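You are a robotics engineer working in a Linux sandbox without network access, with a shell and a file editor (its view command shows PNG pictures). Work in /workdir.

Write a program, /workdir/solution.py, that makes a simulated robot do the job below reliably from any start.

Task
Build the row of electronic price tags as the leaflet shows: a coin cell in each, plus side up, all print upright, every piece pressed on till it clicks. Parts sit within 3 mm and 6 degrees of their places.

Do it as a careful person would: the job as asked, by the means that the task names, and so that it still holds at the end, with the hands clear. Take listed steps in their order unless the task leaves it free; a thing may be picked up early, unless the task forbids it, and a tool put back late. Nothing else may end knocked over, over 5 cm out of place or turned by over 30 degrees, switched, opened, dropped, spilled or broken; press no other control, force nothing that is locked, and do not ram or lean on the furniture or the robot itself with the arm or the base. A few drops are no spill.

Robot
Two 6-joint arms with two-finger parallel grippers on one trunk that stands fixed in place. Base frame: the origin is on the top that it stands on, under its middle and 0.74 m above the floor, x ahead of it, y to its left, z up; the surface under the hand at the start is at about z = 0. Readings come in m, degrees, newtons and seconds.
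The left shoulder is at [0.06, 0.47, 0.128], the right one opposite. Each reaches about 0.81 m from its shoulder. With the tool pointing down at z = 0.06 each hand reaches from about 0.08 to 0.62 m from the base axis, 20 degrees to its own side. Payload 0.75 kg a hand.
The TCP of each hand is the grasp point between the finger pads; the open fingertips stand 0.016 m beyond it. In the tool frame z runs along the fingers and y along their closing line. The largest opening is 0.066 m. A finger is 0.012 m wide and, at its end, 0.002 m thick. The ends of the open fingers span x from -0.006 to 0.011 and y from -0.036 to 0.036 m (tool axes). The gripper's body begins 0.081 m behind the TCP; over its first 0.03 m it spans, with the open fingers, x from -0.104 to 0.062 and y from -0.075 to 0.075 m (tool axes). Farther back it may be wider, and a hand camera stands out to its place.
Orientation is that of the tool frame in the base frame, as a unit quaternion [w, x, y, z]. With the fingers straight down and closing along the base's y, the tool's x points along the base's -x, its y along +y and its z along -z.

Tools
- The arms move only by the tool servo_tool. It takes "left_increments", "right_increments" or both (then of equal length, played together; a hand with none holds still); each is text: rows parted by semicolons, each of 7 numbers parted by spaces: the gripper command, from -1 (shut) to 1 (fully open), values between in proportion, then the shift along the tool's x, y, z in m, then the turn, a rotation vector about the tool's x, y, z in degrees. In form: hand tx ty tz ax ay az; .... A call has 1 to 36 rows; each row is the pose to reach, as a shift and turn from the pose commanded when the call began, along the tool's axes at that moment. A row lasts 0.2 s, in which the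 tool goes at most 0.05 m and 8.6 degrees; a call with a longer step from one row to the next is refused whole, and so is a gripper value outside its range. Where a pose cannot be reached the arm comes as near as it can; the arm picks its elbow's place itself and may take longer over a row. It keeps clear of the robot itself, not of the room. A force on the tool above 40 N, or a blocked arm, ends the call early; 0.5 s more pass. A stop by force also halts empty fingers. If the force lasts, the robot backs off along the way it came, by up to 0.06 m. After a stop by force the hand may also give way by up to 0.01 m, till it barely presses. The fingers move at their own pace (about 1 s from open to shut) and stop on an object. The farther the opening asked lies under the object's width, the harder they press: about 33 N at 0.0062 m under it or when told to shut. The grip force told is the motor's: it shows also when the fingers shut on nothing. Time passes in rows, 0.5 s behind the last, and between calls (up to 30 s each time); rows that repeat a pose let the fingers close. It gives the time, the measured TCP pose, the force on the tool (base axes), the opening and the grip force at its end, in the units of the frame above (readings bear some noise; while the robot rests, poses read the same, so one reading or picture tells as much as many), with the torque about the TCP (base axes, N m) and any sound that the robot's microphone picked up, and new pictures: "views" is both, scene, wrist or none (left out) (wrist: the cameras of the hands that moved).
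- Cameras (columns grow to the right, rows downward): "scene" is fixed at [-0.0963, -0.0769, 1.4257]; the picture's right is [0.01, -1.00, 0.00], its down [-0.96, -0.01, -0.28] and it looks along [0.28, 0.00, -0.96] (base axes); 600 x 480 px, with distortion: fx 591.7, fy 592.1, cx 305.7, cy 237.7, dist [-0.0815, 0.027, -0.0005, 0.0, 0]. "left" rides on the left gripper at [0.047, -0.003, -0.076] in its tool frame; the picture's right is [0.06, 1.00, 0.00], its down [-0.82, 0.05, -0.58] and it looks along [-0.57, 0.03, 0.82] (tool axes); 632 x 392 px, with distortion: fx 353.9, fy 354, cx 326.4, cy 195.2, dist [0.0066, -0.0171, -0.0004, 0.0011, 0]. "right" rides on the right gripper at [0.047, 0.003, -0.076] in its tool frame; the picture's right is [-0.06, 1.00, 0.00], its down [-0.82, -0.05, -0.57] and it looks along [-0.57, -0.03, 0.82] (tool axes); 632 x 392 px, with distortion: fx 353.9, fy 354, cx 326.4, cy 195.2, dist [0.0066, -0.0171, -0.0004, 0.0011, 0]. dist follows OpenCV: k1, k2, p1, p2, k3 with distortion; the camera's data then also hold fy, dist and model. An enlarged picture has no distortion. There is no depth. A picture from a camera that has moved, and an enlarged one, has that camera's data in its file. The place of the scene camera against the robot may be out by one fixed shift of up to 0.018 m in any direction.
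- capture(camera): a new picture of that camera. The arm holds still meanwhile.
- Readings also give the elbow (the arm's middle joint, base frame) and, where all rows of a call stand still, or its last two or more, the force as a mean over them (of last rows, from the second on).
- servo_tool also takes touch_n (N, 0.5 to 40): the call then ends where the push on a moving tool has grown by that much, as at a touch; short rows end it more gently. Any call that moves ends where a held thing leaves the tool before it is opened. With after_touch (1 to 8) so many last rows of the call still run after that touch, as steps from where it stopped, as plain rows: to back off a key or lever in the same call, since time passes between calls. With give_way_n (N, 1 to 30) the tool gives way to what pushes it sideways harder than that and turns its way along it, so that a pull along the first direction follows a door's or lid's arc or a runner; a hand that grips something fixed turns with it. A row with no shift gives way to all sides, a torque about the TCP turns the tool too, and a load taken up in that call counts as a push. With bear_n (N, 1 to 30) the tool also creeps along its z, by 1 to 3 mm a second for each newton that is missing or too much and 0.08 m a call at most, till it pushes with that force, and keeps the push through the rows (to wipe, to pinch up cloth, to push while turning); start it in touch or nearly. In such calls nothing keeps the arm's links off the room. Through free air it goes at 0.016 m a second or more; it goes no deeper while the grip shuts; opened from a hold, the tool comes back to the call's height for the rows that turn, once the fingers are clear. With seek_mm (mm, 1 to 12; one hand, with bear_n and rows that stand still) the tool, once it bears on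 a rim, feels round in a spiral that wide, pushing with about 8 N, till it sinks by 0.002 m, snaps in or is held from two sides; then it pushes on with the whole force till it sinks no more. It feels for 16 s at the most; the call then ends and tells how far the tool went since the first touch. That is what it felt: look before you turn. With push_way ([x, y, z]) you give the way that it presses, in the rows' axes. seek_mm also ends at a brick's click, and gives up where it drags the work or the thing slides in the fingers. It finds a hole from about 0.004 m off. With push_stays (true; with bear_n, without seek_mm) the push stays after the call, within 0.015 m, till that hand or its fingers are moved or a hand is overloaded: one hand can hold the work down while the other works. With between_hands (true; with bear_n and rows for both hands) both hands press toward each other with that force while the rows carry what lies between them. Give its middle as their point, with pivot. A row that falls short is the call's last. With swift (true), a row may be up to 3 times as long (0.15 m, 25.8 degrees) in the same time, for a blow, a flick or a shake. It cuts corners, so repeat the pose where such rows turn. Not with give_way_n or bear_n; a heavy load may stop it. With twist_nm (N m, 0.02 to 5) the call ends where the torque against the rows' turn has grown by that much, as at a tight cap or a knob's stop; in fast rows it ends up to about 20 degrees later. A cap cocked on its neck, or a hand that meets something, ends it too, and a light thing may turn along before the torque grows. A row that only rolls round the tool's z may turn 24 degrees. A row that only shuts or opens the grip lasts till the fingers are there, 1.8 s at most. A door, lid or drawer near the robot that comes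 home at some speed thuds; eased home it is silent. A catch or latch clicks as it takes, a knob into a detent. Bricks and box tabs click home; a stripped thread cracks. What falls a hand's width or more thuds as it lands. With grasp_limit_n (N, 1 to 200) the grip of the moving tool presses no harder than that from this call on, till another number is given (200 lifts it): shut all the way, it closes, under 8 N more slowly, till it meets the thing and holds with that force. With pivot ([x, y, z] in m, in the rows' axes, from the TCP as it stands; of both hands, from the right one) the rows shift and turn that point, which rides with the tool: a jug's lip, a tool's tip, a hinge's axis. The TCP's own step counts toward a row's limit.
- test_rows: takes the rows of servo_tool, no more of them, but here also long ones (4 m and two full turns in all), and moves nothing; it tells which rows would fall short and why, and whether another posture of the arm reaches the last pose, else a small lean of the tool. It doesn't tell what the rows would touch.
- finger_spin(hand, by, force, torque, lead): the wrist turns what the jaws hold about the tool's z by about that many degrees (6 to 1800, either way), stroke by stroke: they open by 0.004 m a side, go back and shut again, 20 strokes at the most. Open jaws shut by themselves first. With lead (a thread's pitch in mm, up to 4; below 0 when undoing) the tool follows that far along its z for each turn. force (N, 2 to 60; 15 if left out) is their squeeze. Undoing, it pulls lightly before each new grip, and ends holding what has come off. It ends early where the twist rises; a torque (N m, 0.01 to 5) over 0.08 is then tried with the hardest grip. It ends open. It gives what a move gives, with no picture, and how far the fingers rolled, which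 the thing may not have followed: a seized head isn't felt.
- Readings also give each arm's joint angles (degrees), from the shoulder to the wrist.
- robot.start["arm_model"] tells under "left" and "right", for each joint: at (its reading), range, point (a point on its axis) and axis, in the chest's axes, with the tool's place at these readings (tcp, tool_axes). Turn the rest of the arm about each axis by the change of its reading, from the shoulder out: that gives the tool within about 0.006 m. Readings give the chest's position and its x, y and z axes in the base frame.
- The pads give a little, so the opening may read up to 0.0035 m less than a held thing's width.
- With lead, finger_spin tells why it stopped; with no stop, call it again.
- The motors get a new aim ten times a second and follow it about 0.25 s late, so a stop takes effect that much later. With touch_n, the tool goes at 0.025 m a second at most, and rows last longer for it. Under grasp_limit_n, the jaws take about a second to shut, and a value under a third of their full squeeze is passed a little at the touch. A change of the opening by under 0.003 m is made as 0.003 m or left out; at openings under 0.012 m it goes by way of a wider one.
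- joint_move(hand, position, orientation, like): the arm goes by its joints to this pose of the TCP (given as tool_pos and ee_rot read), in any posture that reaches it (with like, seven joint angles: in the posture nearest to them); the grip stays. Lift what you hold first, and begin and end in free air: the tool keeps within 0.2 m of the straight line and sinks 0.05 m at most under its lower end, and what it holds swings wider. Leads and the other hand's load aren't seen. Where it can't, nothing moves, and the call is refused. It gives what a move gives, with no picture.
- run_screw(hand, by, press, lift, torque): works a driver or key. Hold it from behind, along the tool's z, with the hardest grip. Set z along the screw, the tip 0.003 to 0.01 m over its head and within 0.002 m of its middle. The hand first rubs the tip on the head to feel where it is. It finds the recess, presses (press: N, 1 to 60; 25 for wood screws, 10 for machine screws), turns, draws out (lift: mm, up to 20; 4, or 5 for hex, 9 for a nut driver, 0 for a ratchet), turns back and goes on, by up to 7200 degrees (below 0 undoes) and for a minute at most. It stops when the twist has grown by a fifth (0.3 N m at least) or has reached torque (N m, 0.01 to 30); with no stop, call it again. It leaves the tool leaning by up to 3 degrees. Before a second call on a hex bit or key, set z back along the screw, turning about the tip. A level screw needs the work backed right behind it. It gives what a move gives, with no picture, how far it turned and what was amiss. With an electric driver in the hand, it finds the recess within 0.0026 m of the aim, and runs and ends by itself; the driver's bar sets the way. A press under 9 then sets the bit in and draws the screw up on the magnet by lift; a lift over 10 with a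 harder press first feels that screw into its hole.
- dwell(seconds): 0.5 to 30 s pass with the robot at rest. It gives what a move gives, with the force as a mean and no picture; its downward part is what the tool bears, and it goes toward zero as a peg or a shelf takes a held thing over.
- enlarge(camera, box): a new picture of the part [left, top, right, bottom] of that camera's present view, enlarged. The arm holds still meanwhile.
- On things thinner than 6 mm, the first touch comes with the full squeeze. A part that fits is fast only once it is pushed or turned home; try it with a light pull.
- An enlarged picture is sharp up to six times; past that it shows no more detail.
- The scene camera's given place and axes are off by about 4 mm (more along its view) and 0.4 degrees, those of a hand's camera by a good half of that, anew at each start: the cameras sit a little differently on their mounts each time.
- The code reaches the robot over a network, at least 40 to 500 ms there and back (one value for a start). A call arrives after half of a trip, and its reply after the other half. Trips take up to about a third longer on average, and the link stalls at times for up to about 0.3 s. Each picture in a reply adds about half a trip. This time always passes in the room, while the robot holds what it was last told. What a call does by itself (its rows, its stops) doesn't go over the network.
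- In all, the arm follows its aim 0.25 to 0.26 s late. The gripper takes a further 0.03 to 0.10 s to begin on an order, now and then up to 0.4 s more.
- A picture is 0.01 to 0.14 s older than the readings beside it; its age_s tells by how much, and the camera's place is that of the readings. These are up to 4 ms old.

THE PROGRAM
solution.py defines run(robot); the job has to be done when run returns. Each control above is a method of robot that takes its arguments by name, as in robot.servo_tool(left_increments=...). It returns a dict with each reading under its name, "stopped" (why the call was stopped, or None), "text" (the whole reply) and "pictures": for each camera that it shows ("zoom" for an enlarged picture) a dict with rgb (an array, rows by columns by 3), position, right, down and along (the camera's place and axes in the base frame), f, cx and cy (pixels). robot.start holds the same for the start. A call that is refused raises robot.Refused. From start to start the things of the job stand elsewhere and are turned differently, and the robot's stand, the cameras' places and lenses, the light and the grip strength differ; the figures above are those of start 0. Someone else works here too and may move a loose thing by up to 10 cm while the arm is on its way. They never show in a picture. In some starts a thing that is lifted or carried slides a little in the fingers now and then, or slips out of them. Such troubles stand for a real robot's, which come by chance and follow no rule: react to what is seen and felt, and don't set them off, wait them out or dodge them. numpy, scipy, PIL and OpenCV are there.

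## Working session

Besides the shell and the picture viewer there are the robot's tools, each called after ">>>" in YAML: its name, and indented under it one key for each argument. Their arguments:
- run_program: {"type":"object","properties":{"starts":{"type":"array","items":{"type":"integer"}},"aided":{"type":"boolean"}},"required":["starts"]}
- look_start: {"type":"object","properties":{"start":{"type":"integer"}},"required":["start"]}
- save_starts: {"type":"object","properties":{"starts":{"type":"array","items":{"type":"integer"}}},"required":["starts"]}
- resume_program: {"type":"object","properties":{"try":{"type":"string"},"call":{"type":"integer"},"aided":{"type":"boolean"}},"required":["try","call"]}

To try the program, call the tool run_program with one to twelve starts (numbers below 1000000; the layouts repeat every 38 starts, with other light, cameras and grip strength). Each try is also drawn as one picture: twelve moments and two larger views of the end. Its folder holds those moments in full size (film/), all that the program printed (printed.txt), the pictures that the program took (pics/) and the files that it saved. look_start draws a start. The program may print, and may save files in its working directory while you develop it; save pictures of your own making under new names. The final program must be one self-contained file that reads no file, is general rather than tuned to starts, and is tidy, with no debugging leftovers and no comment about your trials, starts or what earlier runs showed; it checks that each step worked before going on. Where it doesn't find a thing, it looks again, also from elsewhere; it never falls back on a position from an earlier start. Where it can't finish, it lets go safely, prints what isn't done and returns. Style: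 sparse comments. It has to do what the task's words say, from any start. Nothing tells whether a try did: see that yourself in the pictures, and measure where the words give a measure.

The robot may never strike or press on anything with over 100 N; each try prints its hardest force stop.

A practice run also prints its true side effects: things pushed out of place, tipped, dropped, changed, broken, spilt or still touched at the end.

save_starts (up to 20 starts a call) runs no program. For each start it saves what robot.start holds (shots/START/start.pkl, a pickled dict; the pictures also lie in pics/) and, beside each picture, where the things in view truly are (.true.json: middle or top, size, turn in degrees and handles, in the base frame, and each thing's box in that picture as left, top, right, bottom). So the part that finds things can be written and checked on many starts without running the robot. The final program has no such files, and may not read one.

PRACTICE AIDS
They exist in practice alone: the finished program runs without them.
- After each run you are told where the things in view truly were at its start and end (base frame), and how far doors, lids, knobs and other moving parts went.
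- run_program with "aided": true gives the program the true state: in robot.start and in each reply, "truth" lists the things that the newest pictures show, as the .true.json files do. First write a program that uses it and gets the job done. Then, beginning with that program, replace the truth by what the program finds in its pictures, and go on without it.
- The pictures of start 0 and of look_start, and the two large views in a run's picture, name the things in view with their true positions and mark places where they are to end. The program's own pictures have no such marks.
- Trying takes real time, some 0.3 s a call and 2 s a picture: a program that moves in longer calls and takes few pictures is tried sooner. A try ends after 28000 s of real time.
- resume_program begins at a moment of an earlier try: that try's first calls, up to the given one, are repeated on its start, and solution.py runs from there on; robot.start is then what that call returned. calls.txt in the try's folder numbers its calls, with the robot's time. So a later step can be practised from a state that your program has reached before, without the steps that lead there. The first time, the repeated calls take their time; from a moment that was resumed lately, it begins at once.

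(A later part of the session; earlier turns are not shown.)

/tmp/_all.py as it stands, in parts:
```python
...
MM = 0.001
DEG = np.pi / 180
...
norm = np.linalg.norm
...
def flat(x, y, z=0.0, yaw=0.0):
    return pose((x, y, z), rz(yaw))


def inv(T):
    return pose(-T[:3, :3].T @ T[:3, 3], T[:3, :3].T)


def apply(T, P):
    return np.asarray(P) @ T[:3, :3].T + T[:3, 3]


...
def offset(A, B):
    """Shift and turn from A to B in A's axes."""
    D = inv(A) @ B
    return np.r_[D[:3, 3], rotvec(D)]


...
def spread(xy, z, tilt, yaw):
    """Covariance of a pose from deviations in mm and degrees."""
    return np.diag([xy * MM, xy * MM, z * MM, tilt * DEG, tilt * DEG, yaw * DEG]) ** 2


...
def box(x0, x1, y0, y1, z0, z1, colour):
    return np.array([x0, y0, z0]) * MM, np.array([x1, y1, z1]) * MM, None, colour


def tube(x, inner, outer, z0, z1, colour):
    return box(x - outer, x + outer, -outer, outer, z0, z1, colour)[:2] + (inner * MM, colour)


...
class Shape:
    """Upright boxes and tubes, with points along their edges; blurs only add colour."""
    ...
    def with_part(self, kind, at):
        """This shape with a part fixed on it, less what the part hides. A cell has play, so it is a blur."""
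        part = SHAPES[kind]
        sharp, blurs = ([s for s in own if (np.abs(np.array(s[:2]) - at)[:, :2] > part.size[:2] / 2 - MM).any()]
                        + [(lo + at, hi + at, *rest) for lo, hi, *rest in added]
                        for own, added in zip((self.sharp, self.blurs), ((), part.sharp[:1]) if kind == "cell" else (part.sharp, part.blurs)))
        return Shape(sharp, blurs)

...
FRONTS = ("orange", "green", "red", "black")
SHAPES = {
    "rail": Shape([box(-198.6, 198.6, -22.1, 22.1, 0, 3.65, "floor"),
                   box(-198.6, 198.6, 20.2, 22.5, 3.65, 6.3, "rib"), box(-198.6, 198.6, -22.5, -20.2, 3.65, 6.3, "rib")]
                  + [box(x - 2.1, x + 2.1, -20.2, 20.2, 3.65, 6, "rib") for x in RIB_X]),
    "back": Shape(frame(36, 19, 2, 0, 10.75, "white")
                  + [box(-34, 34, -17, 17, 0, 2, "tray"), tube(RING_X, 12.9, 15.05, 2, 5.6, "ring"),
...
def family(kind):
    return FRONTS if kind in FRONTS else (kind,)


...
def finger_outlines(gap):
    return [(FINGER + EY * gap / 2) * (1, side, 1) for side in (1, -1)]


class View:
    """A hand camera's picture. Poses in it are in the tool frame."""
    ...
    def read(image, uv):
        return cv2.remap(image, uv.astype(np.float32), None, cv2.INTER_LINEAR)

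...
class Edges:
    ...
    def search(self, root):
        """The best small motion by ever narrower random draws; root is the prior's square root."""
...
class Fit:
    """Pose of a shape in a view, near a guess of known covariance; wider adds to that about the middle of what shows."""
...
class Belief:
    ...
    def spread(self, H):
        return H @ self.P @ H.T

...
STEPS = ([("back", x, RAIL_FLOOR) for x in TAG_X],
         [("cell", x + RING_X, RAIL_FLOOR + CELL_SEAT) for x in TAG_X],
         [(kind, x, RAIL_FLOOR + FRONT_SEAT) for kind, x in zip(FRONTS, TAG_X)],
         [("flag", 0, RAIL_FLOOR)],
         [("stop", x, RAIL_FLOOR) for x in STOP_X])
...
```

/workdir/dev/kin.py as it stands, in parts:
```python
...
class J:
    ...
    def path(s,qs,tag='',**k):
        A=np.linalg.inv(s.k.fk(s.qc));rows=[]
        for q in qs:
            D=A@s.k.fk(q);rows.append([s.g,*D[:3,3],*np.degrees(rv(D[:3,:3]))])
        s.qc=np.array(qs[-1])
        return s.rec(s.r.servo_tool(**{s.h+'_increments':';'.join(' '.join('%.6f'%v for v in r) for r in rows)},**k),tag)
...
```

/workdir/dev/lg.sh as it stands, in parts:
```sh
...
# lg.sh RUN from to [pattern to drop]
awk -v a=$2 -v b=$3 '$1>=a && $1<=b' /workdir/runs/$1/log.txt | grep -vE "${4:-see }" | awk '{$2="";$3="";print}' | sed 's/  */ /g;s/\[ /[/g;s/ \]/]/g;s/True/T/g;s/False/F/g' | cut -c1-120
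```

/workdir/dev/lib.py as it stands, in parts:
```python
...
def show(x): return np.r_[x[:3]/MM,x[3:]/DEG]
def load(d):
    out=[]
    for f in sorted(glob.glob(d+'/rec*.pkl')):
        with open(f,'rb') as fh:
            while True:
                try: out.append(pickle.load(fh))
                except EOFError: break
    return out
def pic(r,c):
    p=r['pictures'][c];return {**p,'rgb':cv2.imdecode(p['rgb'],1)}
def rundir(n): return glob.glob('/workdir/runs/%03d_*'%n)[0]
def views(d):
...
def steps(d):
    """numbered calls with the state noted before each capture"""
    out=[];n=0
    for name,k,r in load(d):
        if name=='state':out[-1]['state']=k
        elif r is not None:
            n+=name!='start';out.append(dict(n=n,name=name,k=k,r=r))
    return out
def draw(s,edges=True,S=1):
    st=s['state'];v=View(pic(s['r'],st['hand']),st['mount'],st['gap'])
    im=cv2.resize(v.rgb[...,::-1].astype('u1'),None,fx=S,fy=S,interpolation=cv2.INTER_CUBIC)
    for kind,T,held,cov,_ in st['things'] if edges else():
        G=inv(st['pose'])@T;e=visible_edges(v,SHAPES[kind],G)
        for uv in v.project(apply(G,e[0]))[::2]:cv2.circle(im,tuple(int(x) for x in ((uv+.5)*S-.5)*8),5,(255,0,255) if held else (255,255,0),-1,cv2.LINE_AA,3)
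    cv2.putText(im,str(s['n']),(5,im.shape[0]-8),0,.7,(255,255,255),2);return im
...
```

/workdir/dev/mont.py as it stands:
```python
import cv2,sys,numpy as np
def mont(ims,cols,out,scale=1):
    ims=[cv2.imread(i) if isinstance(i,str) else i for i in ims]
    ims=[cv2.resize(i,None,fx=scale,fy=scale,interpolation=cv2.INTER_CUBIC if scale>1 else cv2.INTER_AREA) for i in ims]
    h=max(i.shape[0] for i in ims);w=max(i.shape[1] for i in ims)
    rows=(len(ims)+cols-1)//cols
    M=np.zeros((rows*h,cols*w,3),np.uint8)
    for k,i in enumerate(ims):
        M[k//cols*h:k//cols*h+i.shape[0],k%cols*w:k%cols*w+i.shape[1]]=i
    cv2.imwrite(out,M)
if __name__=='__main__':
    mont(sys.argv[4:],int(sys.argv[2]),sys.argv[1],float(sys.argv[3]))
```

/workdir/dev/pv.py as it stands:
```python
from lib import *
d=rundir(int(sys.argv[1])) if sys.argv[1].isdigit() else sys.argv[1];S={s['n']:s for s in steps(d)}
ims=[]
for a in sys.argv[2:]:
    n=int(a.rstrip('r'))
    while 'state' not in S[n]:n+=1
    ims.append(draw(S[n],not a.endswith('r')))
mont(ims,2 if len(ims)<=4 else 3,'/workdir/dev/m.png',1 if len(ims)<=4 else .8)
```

```bash
cd /workdir/dev; awk '$1>=243 && $1<=345' ../runs/028_start23/log.txt | grep -vE 'see |hover|miss|down' | cut -c1-150 | head -70; python3 pv.py ../runs/028_start23 249r 252r 288r 291r 294r 297r 300r 305r 308r
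```

```text
 243  511 p84 held [ 0.8  0.8  0.2  1.2 -1.  -2.9]
 244  513 p84 !! servo_tool stopped in row 5 (right hand): the held thing left the tool; the commanded pose is now the measured one stopped in row 5 (
 244  513 p84 MISHAP the part slipped
 247  517 p85    lost cell 0.36 64
 247  517 p85 LOSE cell [ 0.366 -0.057  0.048]
 250  524 p86      try cell [0.398 0.022] 0.64 0.91 0.36 53
 253  531 p87      try cell [ 0.414 -0.237] 0.59 0.81 -0.03 36
 256  536 p88      try cell [0.398 0.019] 0.7 0.91 0.49 45
 256  536 p88      try cell [ 0.384 -0.114] 0.53 0.79 -0.0 38
 256  536 p88      try cell [ 0.419 -0.112] 0.51 0.82 0.29 39
 256  536 p88      try cell [ 0.388 -0.102] 0.45 0.85 0.37 39
 256  536 p88    found cell [ 0.385 -0.098  0.015] 1.21 inf True
 256  536 p88 PLAN cell [ 0.267 -0.195  0.013] -0.069 right -1.33
 263  554 p91 FELT right cell -0.0 [ 45.3   4.4 -78.4]
 270  563 p93 shut 0.0226
 272  565 p94 held [ 0.9  0.8  0.1 -1.9 -0.   1. ]
 274  568 p95    lost cell 0.0 0
 274  568 p95    plus 0.46
 274  568 p95 CHECK None
 285  588 p99    plus 0.89
 285  588 p99 SIGN [-0.2  0.1]
 285  588 p99 SEATED cell
 285  588 p99 PUT cell true 0.0 0.0 0 yaw 0 tilt 0
 285  588 p99 PLAN cell [ 0.392 -0.098  0.01 ] -0.147 right -10.35
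 285  588 p99 RELAY -0.89 right [0.22 0.02 0.  ]
 288  598 p100    lost cell 0.53 66
 288  598 p100 LOSE cell [ 0.392 -0.098  0.01 ]
 291  606 p101      try cell [ 0.397 -0.094] 0.59 0.94 0.37 62
 298  629 p103      try cell [ 0.4   -0.172] 0.89 1.0 0.37 43
 298  629 p103      try cell [ 0.398 -0.093] 0.84 1.0 0.57 41
 298  629 p103      try cell [ 0.503 -0.15 ] 0.69 0.79 -0.05 28
 301  638 p104      try cell [ 0.411 -0.149] 0.68 0.76 0.23 38
 301  638 p104      try cell [ 0.417 -0.11 ] 0.59 0.84 0.07 51
 301  638 p104      try cell [ 0.39  -0.177] 0.58 0.8 0.25 41
 301  638 p104      try cell [ 0.418 -0.188] 0.56 0.8 0.22 35
 301  638 p104      try cell [ 0.388 -0.101] 0.51 0.78 0.13 49
 301  638 p104      try cell [0.414 0.006] 0.5 0.78 0.04 41
 301  638 p104 MISHAP a part wasn't where it had been seen
 305  650 p105    plus 0.45
 305  650 p105 SIGN None
 308  654 p106    plus 0.46
 308  654 p106 SIGN None
 311  659 p107    plus 0.44
 311  659 p107 SIGN None
 330  712 p116      try cell [0.393 0.024] 0.76 0.93 0.17 43
 336  726 p119      try cell [ 0.491 -0.471] 0.58 0.75 0.34 36
 344  751 p122    plus 0.45
 344  751 p122 SIGN None
```

View /workdir/dev/m.png

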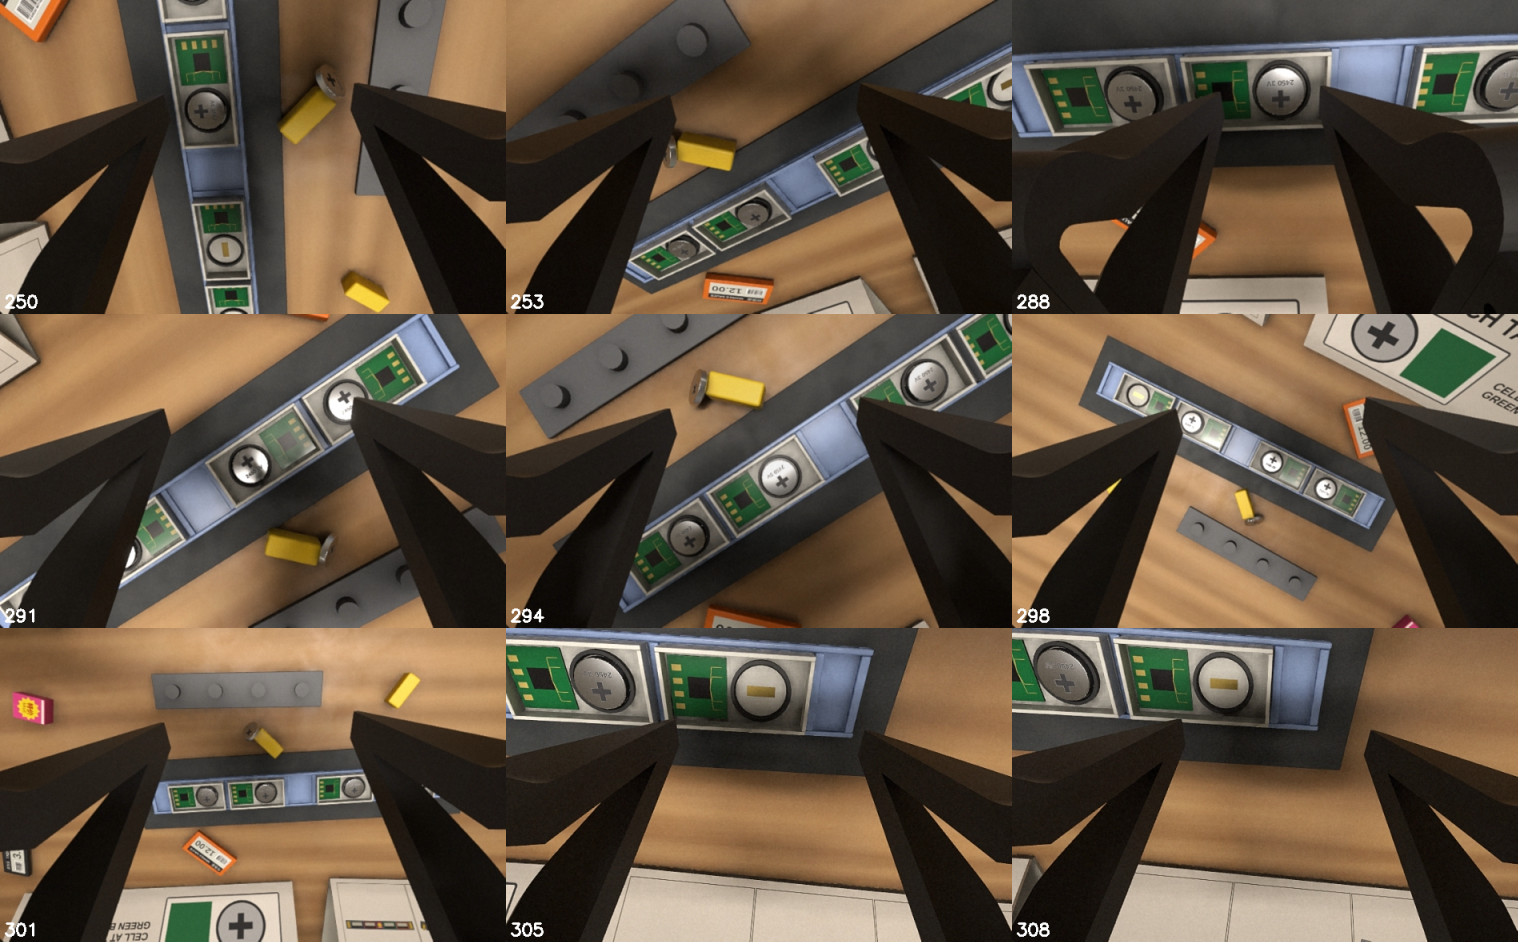

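```bash
cd /workdir/dev; cat > ins2.sh <<'EOF'
#!/bin/bash
# ins2.sh DIR from to : compact insertion trace
awk -v a=$2 -v b=$3 '$1>=a && $1<=b' ../runs/$1/log.txt | awk '
/PLAN|held|MISHAP/{print;next}
/hover/{next}
/  miss/{m=$0; sub(/.*miss /,"",m); n=$1; next}
/ down /{print n, m, "ch", $NF; next}
/ push /{f=$5; last=$0; if(f>=30){sub(/.*push /,"",last);print "      push",last}}
/SEATED/{print}' | sed -E 's/ +/ /g' | cut -c1-150
EOF
chmod +x ins2.sh; ./ins2.sh 028_start15 480 690; ./ins2.sh 028_start16 474 572
```

```text
 481 953 p161 PLAN stop [ 0.126 -0.243 -0.001] 0.185 right 0.0
 491 966 p165 held [ 2.5 -0. -0.6 -0.2 1.7 0.2]
500 stop [-0.1 0.3 0.2 -0. -0. 0.1] False True true -2.0 0.5 3 yaw 0 tilt 3 ch 0.99
 push 30 [4.33, 3.2, 31.36] 0 [ 0.7 1. 1. -0. 0.2 -0.5]
511 stop [-0.2 2.2 -0.6 0.3 0.1 0.2] False True true -3.7 2.7 3 yaw 0 tilt 2 ch 0.28
517 stop [ 0.9 -2. -1.2 -0.1 -0.1 0.2] False True true -2.2 -1.4 3 yaw 0 tilt 2 ch 0.12
523 stop [-0.4 0.2 -0.9 -0.1 0.1 0.1] False True true -2.9 1.6 3 yaw 0 tilt 2 ch 0.99
 push 30 [1.61, 1.71, 32.67] 0 [ 1.1 0.8 0.8 -0. 0.3 -0.2]
534 stop [-0. 0.4 -0.9 0. 0.1 0. ] False True true -3.0 0.7 3 yaw 0 tilt 2 ch 0.99
 push 30 [2.99, 2.97, 33.07] 0 [ 1. 0.1 0.6 0.1 0.2 -0.3]
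 push 35 [1.52, 2.14, 34.8] 0 [ 1.1 0.5 0.9 0. 0.4 -0.3]
546 stop [ 0.3 -0.6 -1.1 0. 0. -0. ] False True true -3.0 0.7 3 yaw -1 tilt 1 ch 0.98
 push 30 [0.5, 1.65, 31.4] 0 [ 1.3 0.6 0.6 0. 0.4 -0.3]
 push 35 [2.95, 3.22, 35.49] 0 [ 1.5 0.6 0.8 0. 0.6 -0.4]
558 stop [ 0.3 1.8 -1.1 0.3 0.1 -0.2] False True true -2.8 2.6 3 yaw -1 tilt 1 ch 0.68
 push 30 [5.78, 4.47, 33.49] 0 [ 1.3 0.6 0.8 0.1 0.7 -0.9]
 push 35 [3.24, 2.78, 35.53] 0 [ 1.4 0.9 1. 0.2 0.7 -0.9]
 564 1111 p181 MISHAP a stop part didn't go home
 573 1123 p183 PLAN stop [0.277 0.247 0.001] -0.185 left 0.0
 587 1150 p188 held [ 0.3 0.1 0.8 0. 0. -0. ]
596 stop [ 0.9 -0.5 -0.8 0.2 -0.8 -0. ] True True true 0.0 0.3 1 yaw 0 tilt 3 ch 0.97
 600 1178 p192 SEATED stop
 602 1180 p192 PLAN stop [ 0.382 -0.34 0.002] 0.185 right -0.5
 613 1202 p196 held [ 0.7 -0.4 -0.8 -0.5 0.8 -0.1]
627 stop [-1.2 0.3 1. 0. -0.5 -0.1] True True true -2.0 -0.1 2 yaw -1 tilt 3 ch 0.93
 push 30 [2.3, 0.4, 28.94] 0 [-0.1 -0.9 1.3 0.1 0.1 0.4]
638 stop [-0.7 1.6 1.2 0.5 -0.2 0. ] True True true -1.9 0.9 3 yaw 0 tilt 5 ch 0.52
 push 30 [1.71, 1.12, 29.5] 0 [-0.4 -1. 1.1 0. -0.2 -0. ]
649 stop [ 0.1 -1.4 0.2 0.3 -0.3 -0.3] True True true -1.2 -2.2 2 yaw 0 tilt 5 ch 0.79
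 push 30 [2.07, 1.12, 30.9] 0 [-0.3 -1.1 0.7 -0. -0. 0.2]
 push 35 [3.94, 2.27, 33.79] 0 [-0.5 -1.4 1. 0.2 0.2 0. ]
661 stop [-0.3 1.8 1.7 0.8 0.3 -0.1] True True true -1.0 3.0 3 yaw 0 tilt 8 ch 0.02
667 stop [ 2.3 -0.4 -0.5 0.5 -0.1 0.3] True True true 0.7 -0.2 0 yaw 0 tilt 7 ch 0.38
 push 30 [1.7, 0.26, 30.69] 0 [ 0.1 -0.9 0.9 -0. 0. 0.1]
 push 35 [1.56, 0.64, 34.89] 0 [ 0.2 -1. 1.2 0.1 -0.1 0.1]
679 stop [ 0.5 -1.1 0.2 0.1 -0.2 -0.1] True True true -0.4 -1.1 1 yaw 0 tilt 7 ch 0.9
 push 30 [-0.3, -1.53, 28.89] 0 [-0.1 -0.4 0.9 -0.1 0.1 0.2]
 push 35 [1.68, -0.1, 32.45] 0 [ 0.3 -0.6 1.6 -0.2 0.2 -0. ]
 685 1338 p212 MISHAP a stop part didn't go home
 475 865 p159 PLAN stop [0.416 0.133 0.001] -0.185 left -0.65
 489 891 p164 held [ 1.6 -2.7 0.1 0.7 1.6 -0.6]
499 stop [-1.4 -0.3 1.7 -0.1 0.6 -0. ] False True true -2.8 1.6 3 yaw 0 tilt 0 ch 0.45
 push 30 [3.09, -3.29, 37.26] 0 [-1.4 0.9 0.2 0.1 -0.9 -0.2]
510 stop [ 0.9 -2.9 0.8 0.1 0.5 -0. ] True True true -0.9 -0.4 1 yaw 1 tilt 2 ch 0.0
516 stop [-0.7 -0.9 3.8 -0.3 0.6 -0.1] False True true -1.8 1.6 3 yaw 0 tilt 1 ch 0.01
522 stop [ 0.7 -0.1 4.6 -0.4 0.7 0. ] False True true -0.8 2.6 3 yaw 1 tilt 2 ch 0.03
528 stop [-0.4 1.3 4.6 -0.1 0.5 -0.1] False True true -2.8 3.6 3 yaw 1 tilt 2 ch 0.01
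534 stop [ 0.2 1.3 5.5 -0.4 2. 0.1] True True true -0.8 3.6 3 yaw 1 tilt 2 ch 0.0
540 stop [-0.2 0.2 5.9 -0.2 0.3 0.1] False True true -1.8 2.6 3 yaw 1 tilt 3 ch 0.01
546 stop [ 1.5 -0.3 6.8 0.4 0.6 -0.3] True True true -0.8 1.6 3 yaw 1 tilt 3 ch 0.01
552 stop [ 1.2 -0.4 7.5 0. 0.1 -0. ] True True true -0.8 1.6 3 yaw 1 tilt 3 ch 0.0
558 stop [-0.7 -0.1 7.7 0. 0.6 0.4] False True true -1.8 2.6 3 yaw 1 tilt 4 ch 0.01
564 stop [ 1.7 0.6 7.7 -0.1 0.7 0. ] True True true 0.2 3.5 3 yaw 1 tilt 5 ch 0.01
570 stop [ 0.6 1.9 8.6 -0. -0.4 -0.1] False True true -1.7 4.6 3 yaw 1 tilt 5 ch 0.0
 571 1021 p190 MISHAP a stop part didn't go home
```

```bash
cd /workdir/dev; cat > pz.py <<'EOF'
"""zoomed views round the fingertips: pz.py DIR:n ... (r = raw)"""
from lib import *
ims=[];C={}
for a in sys.argv[1:]:
    d,n=a.split(':');raw=n.endswith('r');n=int(n.rstrip('r'))
    if d not in C:C[d]={s['n']:s for s in steps('/workdir/runs/'+d)}
    S=C[d]
    while 'state' not in S[n]:n+=1
    im=draw(S[n],not raw,2)[100:560,380:940].copy();cv2.putText(im,a,(5,450),0,.7,(255,255,255),2);ims.append(im)
mont(ims,3,'/workdir/dev/m.png',0.9)
EOF
python3 pz.py 028_start15:491 028_start15:500 028_start15:638 028_start16:489 028_start16:499 028_start16:546; grep -E '^ *(49[01]|500|638) ' ../runs/028_start15/log.txt | grep -E 'stop' | cut -c1-140;  grep -E '^ *(489|499|546) ' ../runs/028_start16/log.txt | grep -E 'stop' | cut -c1-140
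```

```text
 491  966 p165    see stop 0.68 69 [ 1.7 -0.2 -1.3  2.   3.3  1.1] 2
 500  982 p169    see stop 0.36 47 [ 0.6  0.5 -1.7 -0.7  1.4 -1.1] 1
 500  982 p169    see stop 0.3 46 [ 0.2  0.7 -1.3 -2.   1.6 -1.9] 1
 500  982 p169    lost stop 0.3 46
 500  982 p169   miss stop [-0.1  0.3  0.2 -0.  -0.   0.1] False True true -2.0 0.5 3 yaw 0 tilt 3
 638 1246 p204    see stop 1.0 47 [ 0.7  0.3  0.3  1.4 -2.9  0.5] 1
 638 1246 p204   miss stop [-0.7  1.6  1.2  0.5 -0.2  0. ] True True true -1.9 0.9 3 yaw 0 tilt 5
 489  891 p164    see stop 0.88 43 [ 1.7 -1.9  9.9  0.3  7.2 -0.6] 13
 499  907 p168    see stop 0.46 70 [-3.6 -0.7 -2.3  1.   5.2  0. ] 39
 499  907 p168    see stop 0.45 67 [-3.7 -1.2 -2.4 -0.3  5.2  0.1] 41
 499  907 p168    lost stop 0.45 67
 499  907 p168   miss stop [-1.4 -0.3  1.7 -0.1  0.6 -0. ] False True true -2.8 1.6 3 yaw 0 tilt 0
 546  983 p182    see stop 0.75 72 [ 0.6  1.2  4.9  3.   0.3 -0.3] 2
 546  983 p182   miss stop [ 1.5 -0.3  6.8  0.4  0.6 -0.3] True True true -0.8 1.6 3 yaw 1 tilt 3
```

View /workdir/dev/m.png

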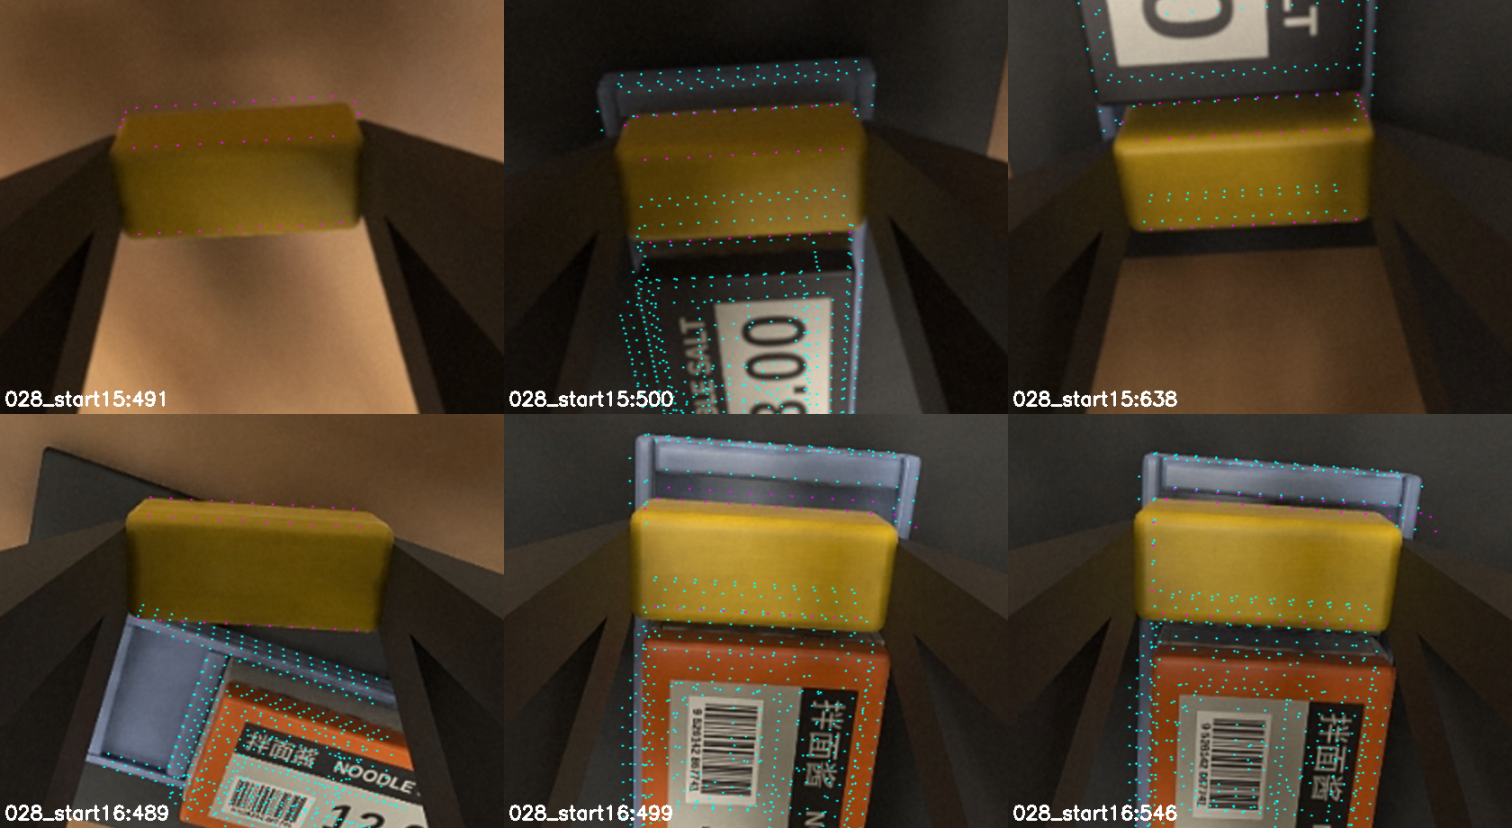

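```bash
cd /workdir/dev; cat > t40.py <<'EOF'
"""errors of the seat misfit at touch-downs, x towards the camera"""
from lib import *
import re
rows={}
for d in [x for a in sys.argv[1:] for x in sorted(glob.glob('/workdir/runs/%03d_*'%int(a)))]:
    S={s['n']:s for s in steps(d)};prev=None;first=False
    for l in open(d+'/log.txt'):
        w=l.split()
        if w[3]=='held':first=True
        m=re.search(r'  miss (\w+) \[(.*?)\] (\w+) (\w+) true (\S+) (\S+) (\S+) yaw (\S+) tilt (\S+)',l)
        if m:prev=(int(w[0]),m)
        if w[3]=='down' and prev and prev[0]==int(w[0]):
            n,m=prev;st=S[n]['state'];est=np.array(m[2].split(),float);tr=np.array([m[5],m[6],m[7]],float)
            h=[t for t in st['things'] if t[2]][-1]
            cam=apply(inv(h[1]),apply(st['pose'],st['mount'][:3,3]));sg=np.sign(cam[0])
            sz=SHAPES[m[1]].size
            e=(est[:3]-tr)*(sg,sg,1);G=inv(st['pose'])@h[1]
            rows.setdefault(family(m[1])[0],[]).append([*e,first,float(m[9]),G[1,3]*1000+G[1,2]*sz[2]*500,m[3]=='True',abs(cam[0]/cam[2])]);first=False
pickle.dump(rows,open('/tmp/t40.pkl','wb'))
for k,r in rows.items():
    r=np.array(r,float)
    for nm,q in(('first',r[r[:,3]>0]),('all',r)):
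        print(k,nm,len(q),'mean',q[:,:3].mean(0),'sd',q[:,:3].std(0),'corr xz %.2f'%np.corrcoef(q[:,0],q[:,2])[0,1],'tool y %.2f sd %.2f'%(q[:,5].mean(),q[:,5].std()),'seen %.2f slope %.2f'%(q[:,6].mean(),q[:,7].mean()))
EOF
python3 t40.py 27 28
```

```text
back first 73 mean [ 0.01 -0.03  0.01] sd [0.52 0.67 0.59] corr xz 0.08 tool y 0.11 sd 0.48 seen 0.99 slope 0.51
back all 83 mean [ 0.04 -0.03  0.04] sd [0.87 0.65 0.58] corr xz 0.05 tool y 0.14 sd 0.46 seen 0.98 slope 0.57
cell first 71 mean [-0.04  0.05  0.12] sd [0.42 0.86 1.12] corr xz -0.03 tool y -0.01 sd 0.40 seen 0.99 slope 0.04
cell all 99 mean [-0.03  0.06  0.02] sd [0.42 0.86 1.39] corr xz 0.12 tool y -0.06 sd 0.36 seen 0.98 slope 0.06
orange first 70 mean [-0.48 -0.14  0.1 ] sd [0.75 0.64 0.71] corr xz 0.07 tool y -0.04 sd 0.31 seen 1.00 slope 0.52
orange all 95 mean [-0.43 -0.12  0.18] sd [0.74 0.64 0.7 ] corr xz 0.23 tool y -0.07 sd 0.32 seen 1.00 slope 0.62
flag first 17 mean [-0.33  0.08 -1.6 ] sd [0.58 0.29 1.2 ] corr xz 0.24 tool y -0.03 sd 0.23 seen 0.88 slope 0.44
flag all 18 mean [-0.26  0.03 -1.42] sd [0.63 0.33 1.39] corr xz 0.42 tool y -0.04 sd 0.22 seen 0.89 slope 0.46
stop first 39 mean [-0.83  0.15 -1.39] sd [0.68 1.17 0.76] corr xz 0.32 tool y 0.08 sd 0.59 seen 0.54 slope 0.41
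stop all 81 mean [-0.84 -0.11 -1.2 ] sd [1.37 1.4  2.02] corr xz 0.81 tool y 0.39 sd 1.23 seen 0.51 slope 0.41
```

```bash
cd /workdir/dev; cat > t41.py <<'EOF'
"""in-hand pose before and after closing, by the first fit after the grasp"""
import sys,glob,re,numpy as np
np.set_printoptions(suppress=True,precision=2,linewidth=200)
rows={}
for d in [x for a in sys.argv[1:] for x in sorted(glob.glob('/workdir/runs/%03d_*'%int(a)))]:
    st=0
    for l in open(d+'/log.txt'):
        m=re.search(r'pick miss (\w+) \[(.*?)\]',l)
        if m:k=m[1];miss=np.array(m[2].split(),float)
        if ' shut ' in l:st=1;see=None
        m=re.search(r'see (\w+) (\S+) (\d+) \[(.*?)\]',l)
        if m and st and m[1]==k and see is None and float(m[2])>0.6:see=np.array(m[4].split(),float)
        m=re.search(r'held \[(.*?)\]',l)
        if m and st:
            st=0;h=np.array(m[1].split(),float)
            if see is not None:rows.setdefault(k if k in('back','cell','flag','stop') else 'front',[]).append([miss[2],h[2]+miss[2],*see])
for k,r in rows.items():
    r=np.array(r);print(k,len(r),'missz, dz, news:',np.median(r,0),'sd',r.std(0))
EOF
python3 t41.py 26 27 28; python3 - <<'EOF'
import json,glob
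for f in glob.glob('/workdir/shots/0/pics/*scene*.true.json'):
    for t in json.load(open(f))['things']:print(t['name'],t['size'],t['foot_top_z'])
EOF
```

```text
back 130 missz, dz, news: [-0.15  0.    0.    0.    0.1   0.1   0.05 -0.1 ] sd [0.45 0.21 0.44 0.91 0.27 0.24 0.31 0.31]
cell 437 missz, dz, news: [-0.1 -0.1  0.  -0.1  0.   0.5  0.6 -0.3] sd [0.36 0.29 0.62 0.69 0.76 1.41 1.   0.83]
front 108 missz, dz, news: [-0.2 -0.1  0.   0.   0.   0.   0.   0. ] sd [0.44 0.28 0.45 0.78 0.33 0.45 1.04 0.27]
flag 23 missz, dz, news: [-0.3 -0.1 -0.1 -0.2  0.   0.2  0.3 -0.2] sd [0.51 0.15 0.5  0.93 0.72 1.31 2.25 0.36]
stop 42 missz, dz, news: [ 0.   -0.1   0.   -0.1   0.3  -0.15  0.9   0.  ] sd [0.48 0.39 1.06 0.96 2.05 1.79 2.78 0.75]
tag rail [0.398, 0.045, 0.007] [0.003, 0.01]
coin cell [0.024, 0.024, 0.005] [0.013, 0.018]
coin cell [0.024, 0.024, 0.005] [0.013, 0.018]
coin cell [0.024, 0.024, 0.005] [0.013, 0.018]
coin cell [0.024, 0.024, 0.005] [0.013, 0.018]
end stop [0.016, 0.038, 0.016] [0.0, 0.016]
tag back [0.072, 0.038, 0.011] [0.0, 0.011]
noodle sauce tag front [0.072, 0.038, 0.009] [0.0, 0.009]
tag back [0.072, 0.038, 0.011] [0.0, 0.011]
pickled greens tag front [0.072, 0.038, 0.009] [0.0, 0.009]
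sale flag [0.03, 0.038, 0.016] [0.0, 0.016]
tag back [0.072, 0.038, 0.011] [0.0, 0.011]
stock powder tag front [0.072, 0.038, 0.009] [0.0, 0.009]
tag back [0.072, 0.038, 0.011] [0.0, 0.011]
table salt tag front [0.072, 0.038, 0.009] [0.0, 0.009]
end stop [0.016, 0.038, 0.016] [0.0, 0.016]
```

```bash
cd /workdir/dev; grep -h PUT ../runs/02[678]*/log.txt | awk '$6=="true"{k=$5; if(k~/orange|green|red|black/)k="front"; n[k]++; z[k]+=$9; x[k]+=$7; xx[k]+=$7*$7} END{for(k in n)print k,n[k],"z",z[k]/n[k],"x",x[k]/n[k],sqrt(xx[k]/n[k])}'; cat > t42.py <<'EOF'
"""seated parts against the bare rail, fitted separately in one view"""
from lib import *
rows={}
for d in sorted(glob.glob('/workdir/runs/028_*')):
    S=steps(d);log=open(d+'/log.txt').read().splitlines()
    seated=[(int(l.split()[0]),l.split()[4]) for l in log if ' SEATED ' in l]
    if len(seated)<15:continue
    n0=seated[11][0]
    cnt=0
    for s in S:
        if s['n']<=n0 or 'state' not in s:continue
        st=s['state'];R=st['things'][0][1]
        if norm(apply(inv(R),st['pose'][:3,3])[1:])>0.07:continue
        cnt+=1
        if cnt%2:continue
        v=View(pic(s['r'],st['hand']),st['mount'],st['gap']);G=inv(st['pose'])@R
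        held=[(SHAPES[t[0]],inv(st['pose'])@t[1]) for t in st['things'] if t[2]][-1:]
        parts=[(k,flat(x*MM,0,z*MM)) for k,x,z in STEPS[0]+STEPS[2]]
        full=SHAPES['rail']
        for k,T in parts:full=full.with_part(k,T[:3,3])
        f=Fit(v,full,G,spread(2,1,1,1),others=held)
        if f.quality<0.7:continue
        G=f.T
        b=Fit(v,SHAPES['rail'],G,spread(1,1.5,.3,.3),others=held+[(SHAPES[k],G@T) for k,T in parts])
        if b.quality>0.6 and b.count>60:rows.setdefault('bare',[]).append(show(offset(G,b.T)))
        for k,T in parts[4:]:
            g=Fit(v,SHAPES[k],G@T,spread(1,1.5,.5,.5),others=held)
            if g.quality>0.75 and g.count>120 and norm(g.T[:3,3])<0.09:rows.setdefault(k,[]).append(show(offset(G@T,g.T)))
for k,r in rows.items():print(k,len(r),np.median(r,0),np.std(r,0))
EOF
python3 t42.py
```

```text
flag 20 z 0.25 x -0.01 0.0447214
front 80 z 0.2 x 0.01375 0.213014
cell 95 z 0.705263 x -0.08 0.62761
back 96 z 0.260417 x 0.03125 0.2529
stop 40 z 0.2 x 0.01 0.320936
red 10 [ 0.61 -0.02 -0.04 -0.09 -0.44  0.04] [0.18 0.12 0.16 0.15 0.19 0.24]
bare 70 [-0.02 -0.06 -0.37  0.   -0.04  0.  ] [0.23 0.25 0.59 0.04 0.17 0.1 ]
black 33 [-0.47  0.01 -0.39  0.16  0.02 -0.06] [0.38 0.05 0.33 0.2  0.18 0.2 ]
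orange 46 [ 0.25  0.02 -0.23  0.   -0.06  0.08] [0.27 0.05 0.27 0.15 0.26 0.24]
green 6 [-0.14  0.01  0.02  0.16 -0.21 -0.08] [0.48 0.33 0.46 0.28 0.22 0.11]
```

```bash
cd /workdir/dev; cat > t43.py <<'EOF'
"""pairs of (last view before the grasp, first touch-down) for stops and flags"""
from lib import *
import re
out=[]
for d in [x for a in sys.argv[1:] for x in sorted(glob.glob('/workdir/runs/%03d_*'%int(a)))]:
    S={s['n']:s for s in steps(d)};first=False;prev=None
    for l in open(d+'/log.txt'):
        w=l.split()
        if w[3:5]==['pick','miss']:pn=int(w[0])
        if w[3]=='held':first=True;hn=int(w[0])
        m=re.search(r'  miss (\w+) \[(.*?)\] (\w+) (\w+) true (\S+) (\S+) (\S+) yaw (\S+) tilt (\S+)',l)
        if m:prev=(int(w[0]),m)
        if w[3]=='down' and first and prev[0]==int(w[0]):
            first=False;n,m=prev
            if m[1] not in('stop','flag'):continue
            out.append(dict(d=d,n=n,kind=m[1],true=np.array([m[5],m[6],m[7]],float),tilt=float(m[9]),est=np.array(m[2].split(),float),
               **{k:(S[i]['state'],S[i]['r']['pictures'][S[i]['state']['hand']]) for k,i in(('pre',pn),('held',hn),('down',n))}))
pickle.dump(out,open('/tmp/t43.pkl','wb'));print(len(out))
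EOF
python3 t43.py 26 27 28; cat > t44.py <<'EOF'
from lib import *
D=pickle.load(open('/tmp/t43.pkl','rb'))
def V(p,mount):return View({**p[1],'rgb':cv2.imdecode(p[1]['rgb'],1)},mount,p[0]['gap'])
full=SHAPES['rail']
for k,x,z in STEPS[0]+STEPS[2]:full=full.with_part(k,np.array([x,0,z])*MM)
for e in D:
    st=e['down'][0];h=[t for t in st['things'] if t[2]][-1];e['G']=inv(st['pose'])@h[1]
    R=st['things'][0][1];x=apply(inv(R),h[1][:3,3])[0];e['seat']=flat(round(x/.185)*.185,0,.004)
    e['v']=V(e['pre'],st['mount']);f=Fit(V(e['down'],st['mount']),full,inv(st['pose'])@R,spread(2,1,1,1),others=[(SHAPES[e['kind']],e['G'])]);e['rail']=f.T;e['rq']=f.quality
def test(kind,shape):
    r=[]
    for e in D:
        if e['kind']!=kind or e['rq']<.7:continue
        f=Fit(e['v'],shape,e['G'],spread(2,3,1,3))
        if f.quality<.7:continue
        T=f.T;sg=np.sign(apply(inv(e['rail']@e['seat']),e['v'].mount[:3,3])[0])
        r.append([*((apply(inv(e['rail']@e['seat']),T[:3,3])/MM-e['true'])*(sg,sg,1)),f.quality])
    r=np.array(r);print(kind,len(r),'median',np.median(r,0),'sd',r.std(0),'corr %.2f'%np.corrcoef(r[:,0],r[:,2])[0,1])
if __name__=='__main__':
    for hx,hy,z0,z1 in(7.65,18.85,0,15.3),(7.55,18.6,0,15.3),(7.65,18.6,.6,15.3),(7.65,18.85,.7,15.3),(7.5,18.5,.5,15.3),(7.8,18.7,.7,15.2):
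        print(hx,hy,z0,z1,end=' ');test('stop',Shape([box(-hx,hx,-hy,hy,z0,z1,'yellow')]))
    for hx,hy,z0,z1 in(15,19.1,0,15.5),(14.8,18.85,0,15.5),(14.7,18.75,.5,15.5),(14.8,18.85,.7,15.5):
        print(hx,hy,z0,z1,end=' ');test('flag',Shape([box(-hx,hx,-hy,hy,z0,z1,"pink"), box(-14.3*hx/15,14.3*hx/15,15.5*hy/19.1,18.1*hy/19.1,z1,z1+.1,"white")],[tube(0,0,10.5,z1,z1+.1,"star")]))
EOF
python3 t44.py
```

```text
65
7.65 18.85 0 15.3 stop 44 median [-0.71 -0.25 -1.56  0.92] sd [1.37 1.88 0.81 0.07] corr -0.17
7.55 18.6 0 15.3 stop 45 median [-0.28 -0.34 -0.45  0.92] sd [1.39 1.86 0.82 0.07] corr -0.21
7.65 18.6 0.6 15.3 stop 45 median [-0.26 -0.35 -0.73  0.93] sd [1.42 1.86 0.8  0.07] corr -0.18
7.65 18.85 0.7 15.3 stop 43 median [-0.47 -0.32 -1.12  0.91] sd [1.43 1.88 0.81 0.07] corr -0.11
7.5 18.5 0.5 15.3 stop 44 median [ 0.12 -0.37  0.11  0.92] sd [1.45 1.87 0.84 0.07] corr -0.17
7.8 18.7 0.7 15.2 stop 45 median [-0.56 -0.31 -1.36  0.94] sd [1.4  1.86 0.73 0.06] corr -0.18
15 19.1 0 15.5 flag 19 median [-0.41  0.03 -1.44  0.84] sd [0.62 1.06 1.49 0.05] corr -0.17
14.8 18.85 0 15.5 flag 19 median [ 0.01 -0.   -0.43  0.85] sd [0.6  1.05 1.43 0.05] corr 0.01
14.7 18.75 0.5 15.5 flag 19 median [0.22 0.06 0.17 0.85] sd [0.64 1.06 1.44 0.06] corr 0.21
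14.8 18.85 0.7 15.5 flag 20 median [ 0.04  0.11 -0.26  0.85] sd [0.62 1.03 1.44 0.06] corr 0.17
```

```bash
cd /workdir/dev; ./ins2.sh 028_start21 313 478; ./ins2.sh 027_start20 423 570;  ./ins2.sh 028_start17 524 611 | grep -v push; grep -h -A0 ' shut ' ../runs/028*/log.txt | awk '{print $5}' | sort | uniq -c | tr '\n' ' '
```

```text
 314 606 p108 PLAN red [ 0.229 -0.449 0.001] 0.057 right -0.8
 324 624 p112 held [-0.4 0.5 -0.2 0.2 0.4 0.1]
334 red [-0.4 0.2 1. 0.2 -0.2 0. ] True True true -0.0 0.0 1 yaw 0 tilt 0 ch 0.8
 push 30 [2.69, 6.8, 30.91] 0 [ 3.1 1.1 -0.2 0.7 1.7 -1.9]
349 red [ 0.7 -0.3 1.3 0.1 -0.2 -0. ] True True true 1.0 0.0 1 yaw 0 tilt 0 ch 0.49
 push 30 [1.38, 5.31, 30.85] 0 [ 2.3 1.1 -0.1 0.3 1.1 -0.8]
364 red [-0.9 0.1 0.8 0.2 -0.2 0.1] True True true 0.0 0.0 1 yaw 0 tilt 0 ch 0.61
 push 30 [2.35, 5.56, 30.24] 0 [ 2.3 1. -0.3 0.1 1.1 -0.5]
 push 35 [2.82, 6.59, 36.55] 0 [ 3.3 1.4 -0.2 0.4 1.3 -0.6]
380 red [-1.2 0.1 0.7 -0. -0.1 -0.2] True True true 0.0 0.0 1 yaw 0 tilt 0 ch 0.39
 push 30 [4.63, 8.05, 32.25] 0 [ 2. 1. -0.3 0.2 1.1 -0.3]
 push 35 [2.53, 5.78, 36.04] 0 [ 2.4 1.1 -0.3 0.1 1.2 -0.4]
396 red [ 0.7 -0.3 1.5 0.3 -0.5 0.3] True True true 1.0 0.0 1 yaw 1 tilt 0 ch 0.04
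402 red [-0.4 -0.2 1.3 -0. 0. 0.3] True True true -0.0 0.0 1 yaw 0 tilt 1 ch 0.06
408 red [ 4.3 -0.7 2.3 0.1 -0.3 0.2] True True true 5.0 0.0 2 yaw 0 tilt 0 ch 0.0
414 red [ 3.2 0.7 1.8 0.2 -0.7 -0. ] True True true 4.0 1.0 1 yaw 0 tilt 1 ch 0.0
420 red [ 0.3 -0. 1.3 0.1 -0.2 0.2] True True true 0.0 0.0 1 yaw 0 tilt 0 ch 0.03
426 red [-0.3 0. 1.3 0.4 0.2 -0. ] True True true 0.0 0.0 1 yaw 0 tilt 1 ch 0.02
432 red [ 1.5 1. 2.3 0.4 0.1 -0. ] True True true 2.0 1.0 2 yaw 0 tilt 1 ch 0.01
438 red [ 3.2 0.3 1.8 0.4 -0.3 -0.1] True True true 4.0 1.0 2 yaw 0 tilt 0 ch 0.0
 439 836 p142 MISHAP a red part didn't go home
 447 847 p144 PLAN red [ 0.14 -0.1 0. ] 0.057 right 0.0
 463 866 p150 held [-1.3 0.2 -1.5 0.1 -0. -0.1]
473 red [-1.4 -0.4 0.2 -0.5 0.4 0.1] True True true 0.0 -1.0 0 yaw 0 tilt 1 ch 0.87
 476 890 p154 SEATED red
 478 893 p154 PLAN black [ 0.152 -0.322 0. ] 0.135 right -0.8
 424 841 p142 PLAN red [ 0.431 -0.385 0.002] 0.057 right -0.8
 443 868 p149 held [-0.3 -0. 0.5 0.1 0.3 -0.6]
453 red [ 0.1 -0.2 1.3 0.1 -0.5 -0.2] True True true 1.1 0.1 1 yaw 0 tilt 0 ch 0.73
 push 30 [5.34, 9.89, 33.09] 0 [ 3.7 2.3 0.7 1.6 3.1 -2.2]
468 red [ 0.9 -0.1 2. 0.5 -1.4 -0.3] True True true 0.1 -0.0 -0 yaw 0 tilt 2 ch 0.1
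474 red [-0.9 -0.2 3. 0.4 0.5 -0.1] True True true -2.9 -0.2 1 yaw 0 tilt 2 ch 0.03
480 red [-0.4 -0.1 1.7 0.3 0.2 -0. ] True True true 0.1 -0.0 1 yaw 0 tilt 1 ch 0.18
486 red [-0.2 -0. 1.6 0.4 -0.1 -0. ] True True true 0.1 -0.0 1 yaw 0 tilt 1 ch 0.2
492 red [-0.9 0.3 1.3 0.6 -0.3 0.2] True True true 0.1 -0.0 1 yaw 0 tilt 1 ch 0.18
498 red [ 0.9 0.5 1.9 -0. -0.2 -0.4] True True true 0.1 1.0 1 yaw 0 tilt 1 ch 0.06
504 red [-2.2 2.2 2.5 0.6 -0. -0.2] True True true -2.0 1.8 2 yaw 0 tilt 1 ch 0.0
510 red [-0.8 3.1 1.9 0.9 -0.3 -0. ] True True true -0.1 3.0 1 yaw 0 tilt 1 ch 0.0
519 red [-1. -0. 1.3 0.3 0.3 0.1] True True true 0.1 -1.0 1 yaw 0 tilt 1 ch 0.13
 push 30 [-0.23, 3.3, 33.63] 0 [ 3.4 2.4 -0.4 0.6 2.4 -1. ]
534 red [ 4.8 2.3 2.5 0.3 -0.7 -0.1] True True true 5.0 1.2 2 yaw 0 tilt 1 ch 0.0
 535 1051 p176 MISHAP a red part didn't go home
 543 1063 p178 PLAN red [ 0.342 -0.257 0.001] 0.057 right -1.5
 556 1080 p183 held [ 0.2 -0.2 0.7 0.2 0.2 0.3]
566 red [ 0.6 -0.3 1.6 0.2 -0.2 -0.2] True True true 0.1 -1.0 1 yaw 0 tilt 1 ch 0.44
 569 1107 p187 SEATED red
 525 985 p175 PLAN stop [0.432 0.019 0.001] -0.185 left -1.66
 536 1003 p179 held [-0.3 -0.5 -0.9 -0.2 0.9 0.2]
546 stop [ 2. -0.7 0.4 -0.1 0.1 -0. ] True True true 3.0 -1.0 2 yaw -1 tilt 5 ch 0.72
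557 stop [-2.1 0.1 -1.6 0.2 0.2 0.2] True True true 0.0 -2.0 0 yaw -1 tilt 6 ch 0.75
568 stop [-1.6 -1.8 1. -0.4 0.2 0.3] True True true 0.0 -3.0 3 yaw 0 tilt 6 ch 0.16
574 stop [ 1.6 0.4 -0.1 -0.4 -0.1 0.3] True True true 2.0 -1.0 1 yaw -1 tilt 6 ch 0.85
589 stop [ 1. 0.4 -0.9 0. -0.2 -0. ] True True true 4.0 2.3 1 yaw 0 tilt 8 ch 0.98
604 stop [ 0.9 -0.3 -1.3 -0.1 -0.4 0.1] True True true 4.0 0.3 1 yaw 0 tilt 8 ch 0.99
 610 1142 p195 MISHAP a stop part didn't go home
    205        2 0.0148       1 0.0226      10 0.0227      23 0.0228      16 0.0229      13 0.0366      51 0.0367      47 0.0368      31 0.0369      10 0.037       1 0.0371       1 0.0372 
```

```bash
cd /workdir/dev; cat > t45.py <<'EOF'
"""presses on truly centred parts: lean, tip height, force at the click"""
from lib import *
import re
for d in [x for a in sys.argv[1:] for x in sorted(glob.glob('/workdir/runs/%03d_*'%int(a)))]:
    S={s['n']:s for s in steps(d)};cur=None;o=[]
    def flush():
        global cur
        if cur and cur['f']:o.append('%s%s L%+d h%.1f %s%d'%(cur['k'][:2],cur['hand'][0],cur['lean'],cur['h'],'' if cur['c'] else 'NO',cur['f']))
        cur=None
    for l in open(d+'/log.txt'):
        w=l.split()
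        m=re.search(r'  miss (\w+) \[(.*?)\] (\w+) (\w+) true (\S+) (\S+) (\S+) yaw (\S+) tilt (\S+)',l)
        if m:
            flush();tr=np.array([m[5],m[6],m[7]],float)
            if m[1] in FRONTS and abs(tr[:2]).max()<1.3 and tr[2]<1.5:
                st=S[int(w[0])]['state'];h=[t for t in st['things'] if t[2]][-1];G=inv(h[1])@st['pose']
                tips=apply(G,np.vstack(finger_outlines(st['gap'])))
                cur=dict(k=m[1],hand=st['hand'],lean=round(np.arcsin(G[2,0])/DEG),h=tips[:,2].min()*1000,f=0,c=0)
        if w[3]=='push' and cur:
            cur['f']=int(w[4]);cur['c']=int(re.search(r'\] (-?\d) \[',l)[1])
    flush();print(os.path.basename(d),' | '.join(o))
EOF
python3 t45.py 27 28; python3 pz.py 028_start21:334r 028_start21:349r 028_start21:473r 027_start20:453r 027_start20:519r 027_start20:566r
```

```text
027_start11 rer L+0 h4.6 15 | blr L+20 h3.4 25 | orl L+1 h4.7 20
027_start12 grr L+0 h5.1 25 | rer L+0 h4.2 20 | blr L+0 h4.2 25 | orr L+10 h4.0 25
027_start13 rer L-1 h5.2 20 | blr L+0 h6.0 20 | grr L+1 h4.8 20 | orl L+0 h4.4 30
027_start19 blr L+0 h4.4 30
027_start20 blr L+0 h4.2 20 | rer L-19 h2.5 NO30 | rer L-18 h0.9 NO30 | rer L-19 h2.4 20 | orl L+0 h5.3 20 | grl L+0 h4.6 20
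027_start22 grr L+20 h3.3 20
028_start14 orr L+0 h4.4 15 | grr L+0 h4.6 20 | rer L+0 h4.4 15 | blr L+1 h4.9 25
028_start15 grr L+1 h4.9 20 | blr L+0 h3.9 15 | orl L+10 h4.4 25 | rer L-30 h2.3 20
028_start16 rer L+0 h4.6 15 | blr L+0 h5.3 20 | grr L+0 h4.9 25 | orr L+20 h3.3 15
028_start17 blr L-1 h3.8 25 | rer L-1 h4.1 25 | grl L-1 h4.2 20 | orl L-1 h4.1 25
028_start18 grl L+0 h5.6 25 | rer L+0 h5.1 20 | blr L+0 h4.5 15 | orl L-1 h4.1 25
028_start2 grr L-1 h4.0 25 | rer L-1 h4.1 15 | orl L+0 h4.1 25
028_start21 grr L+10 h3.7 15 | rer L-19 h3.2 NO30 | rer L-18 h1.8 NO30 | rer L-17 h0.9 NO35 | rer L-16 h0.1 NO35 | rer L-1 h6.0 20 | blr L+21 h3.1 15 | orr L+20 h2.4 20
028_start23 
028_start4 rer L-1 h5.0 20 | blr L+0 h4.2 25 | grr L+10 h4.4 30 | orr L+16 h5.1 20
028_start6 rer L-1 h5.3 20 | blr L-1 h4.3 20 | grr L+10 h3.5 15 | orl L+0 h5.1 25
028_start8 rer L+0 h4.9 15 | blr L-2 h5.3 30 | grr L+20 h2.8 15 | orl L+0 h4.9 25
028_start9 rer L-1 h4.1 20 | blr L+0 h3.8 15 | grr L+20 h3.2 20 | orl L+0 h4.4 25
```

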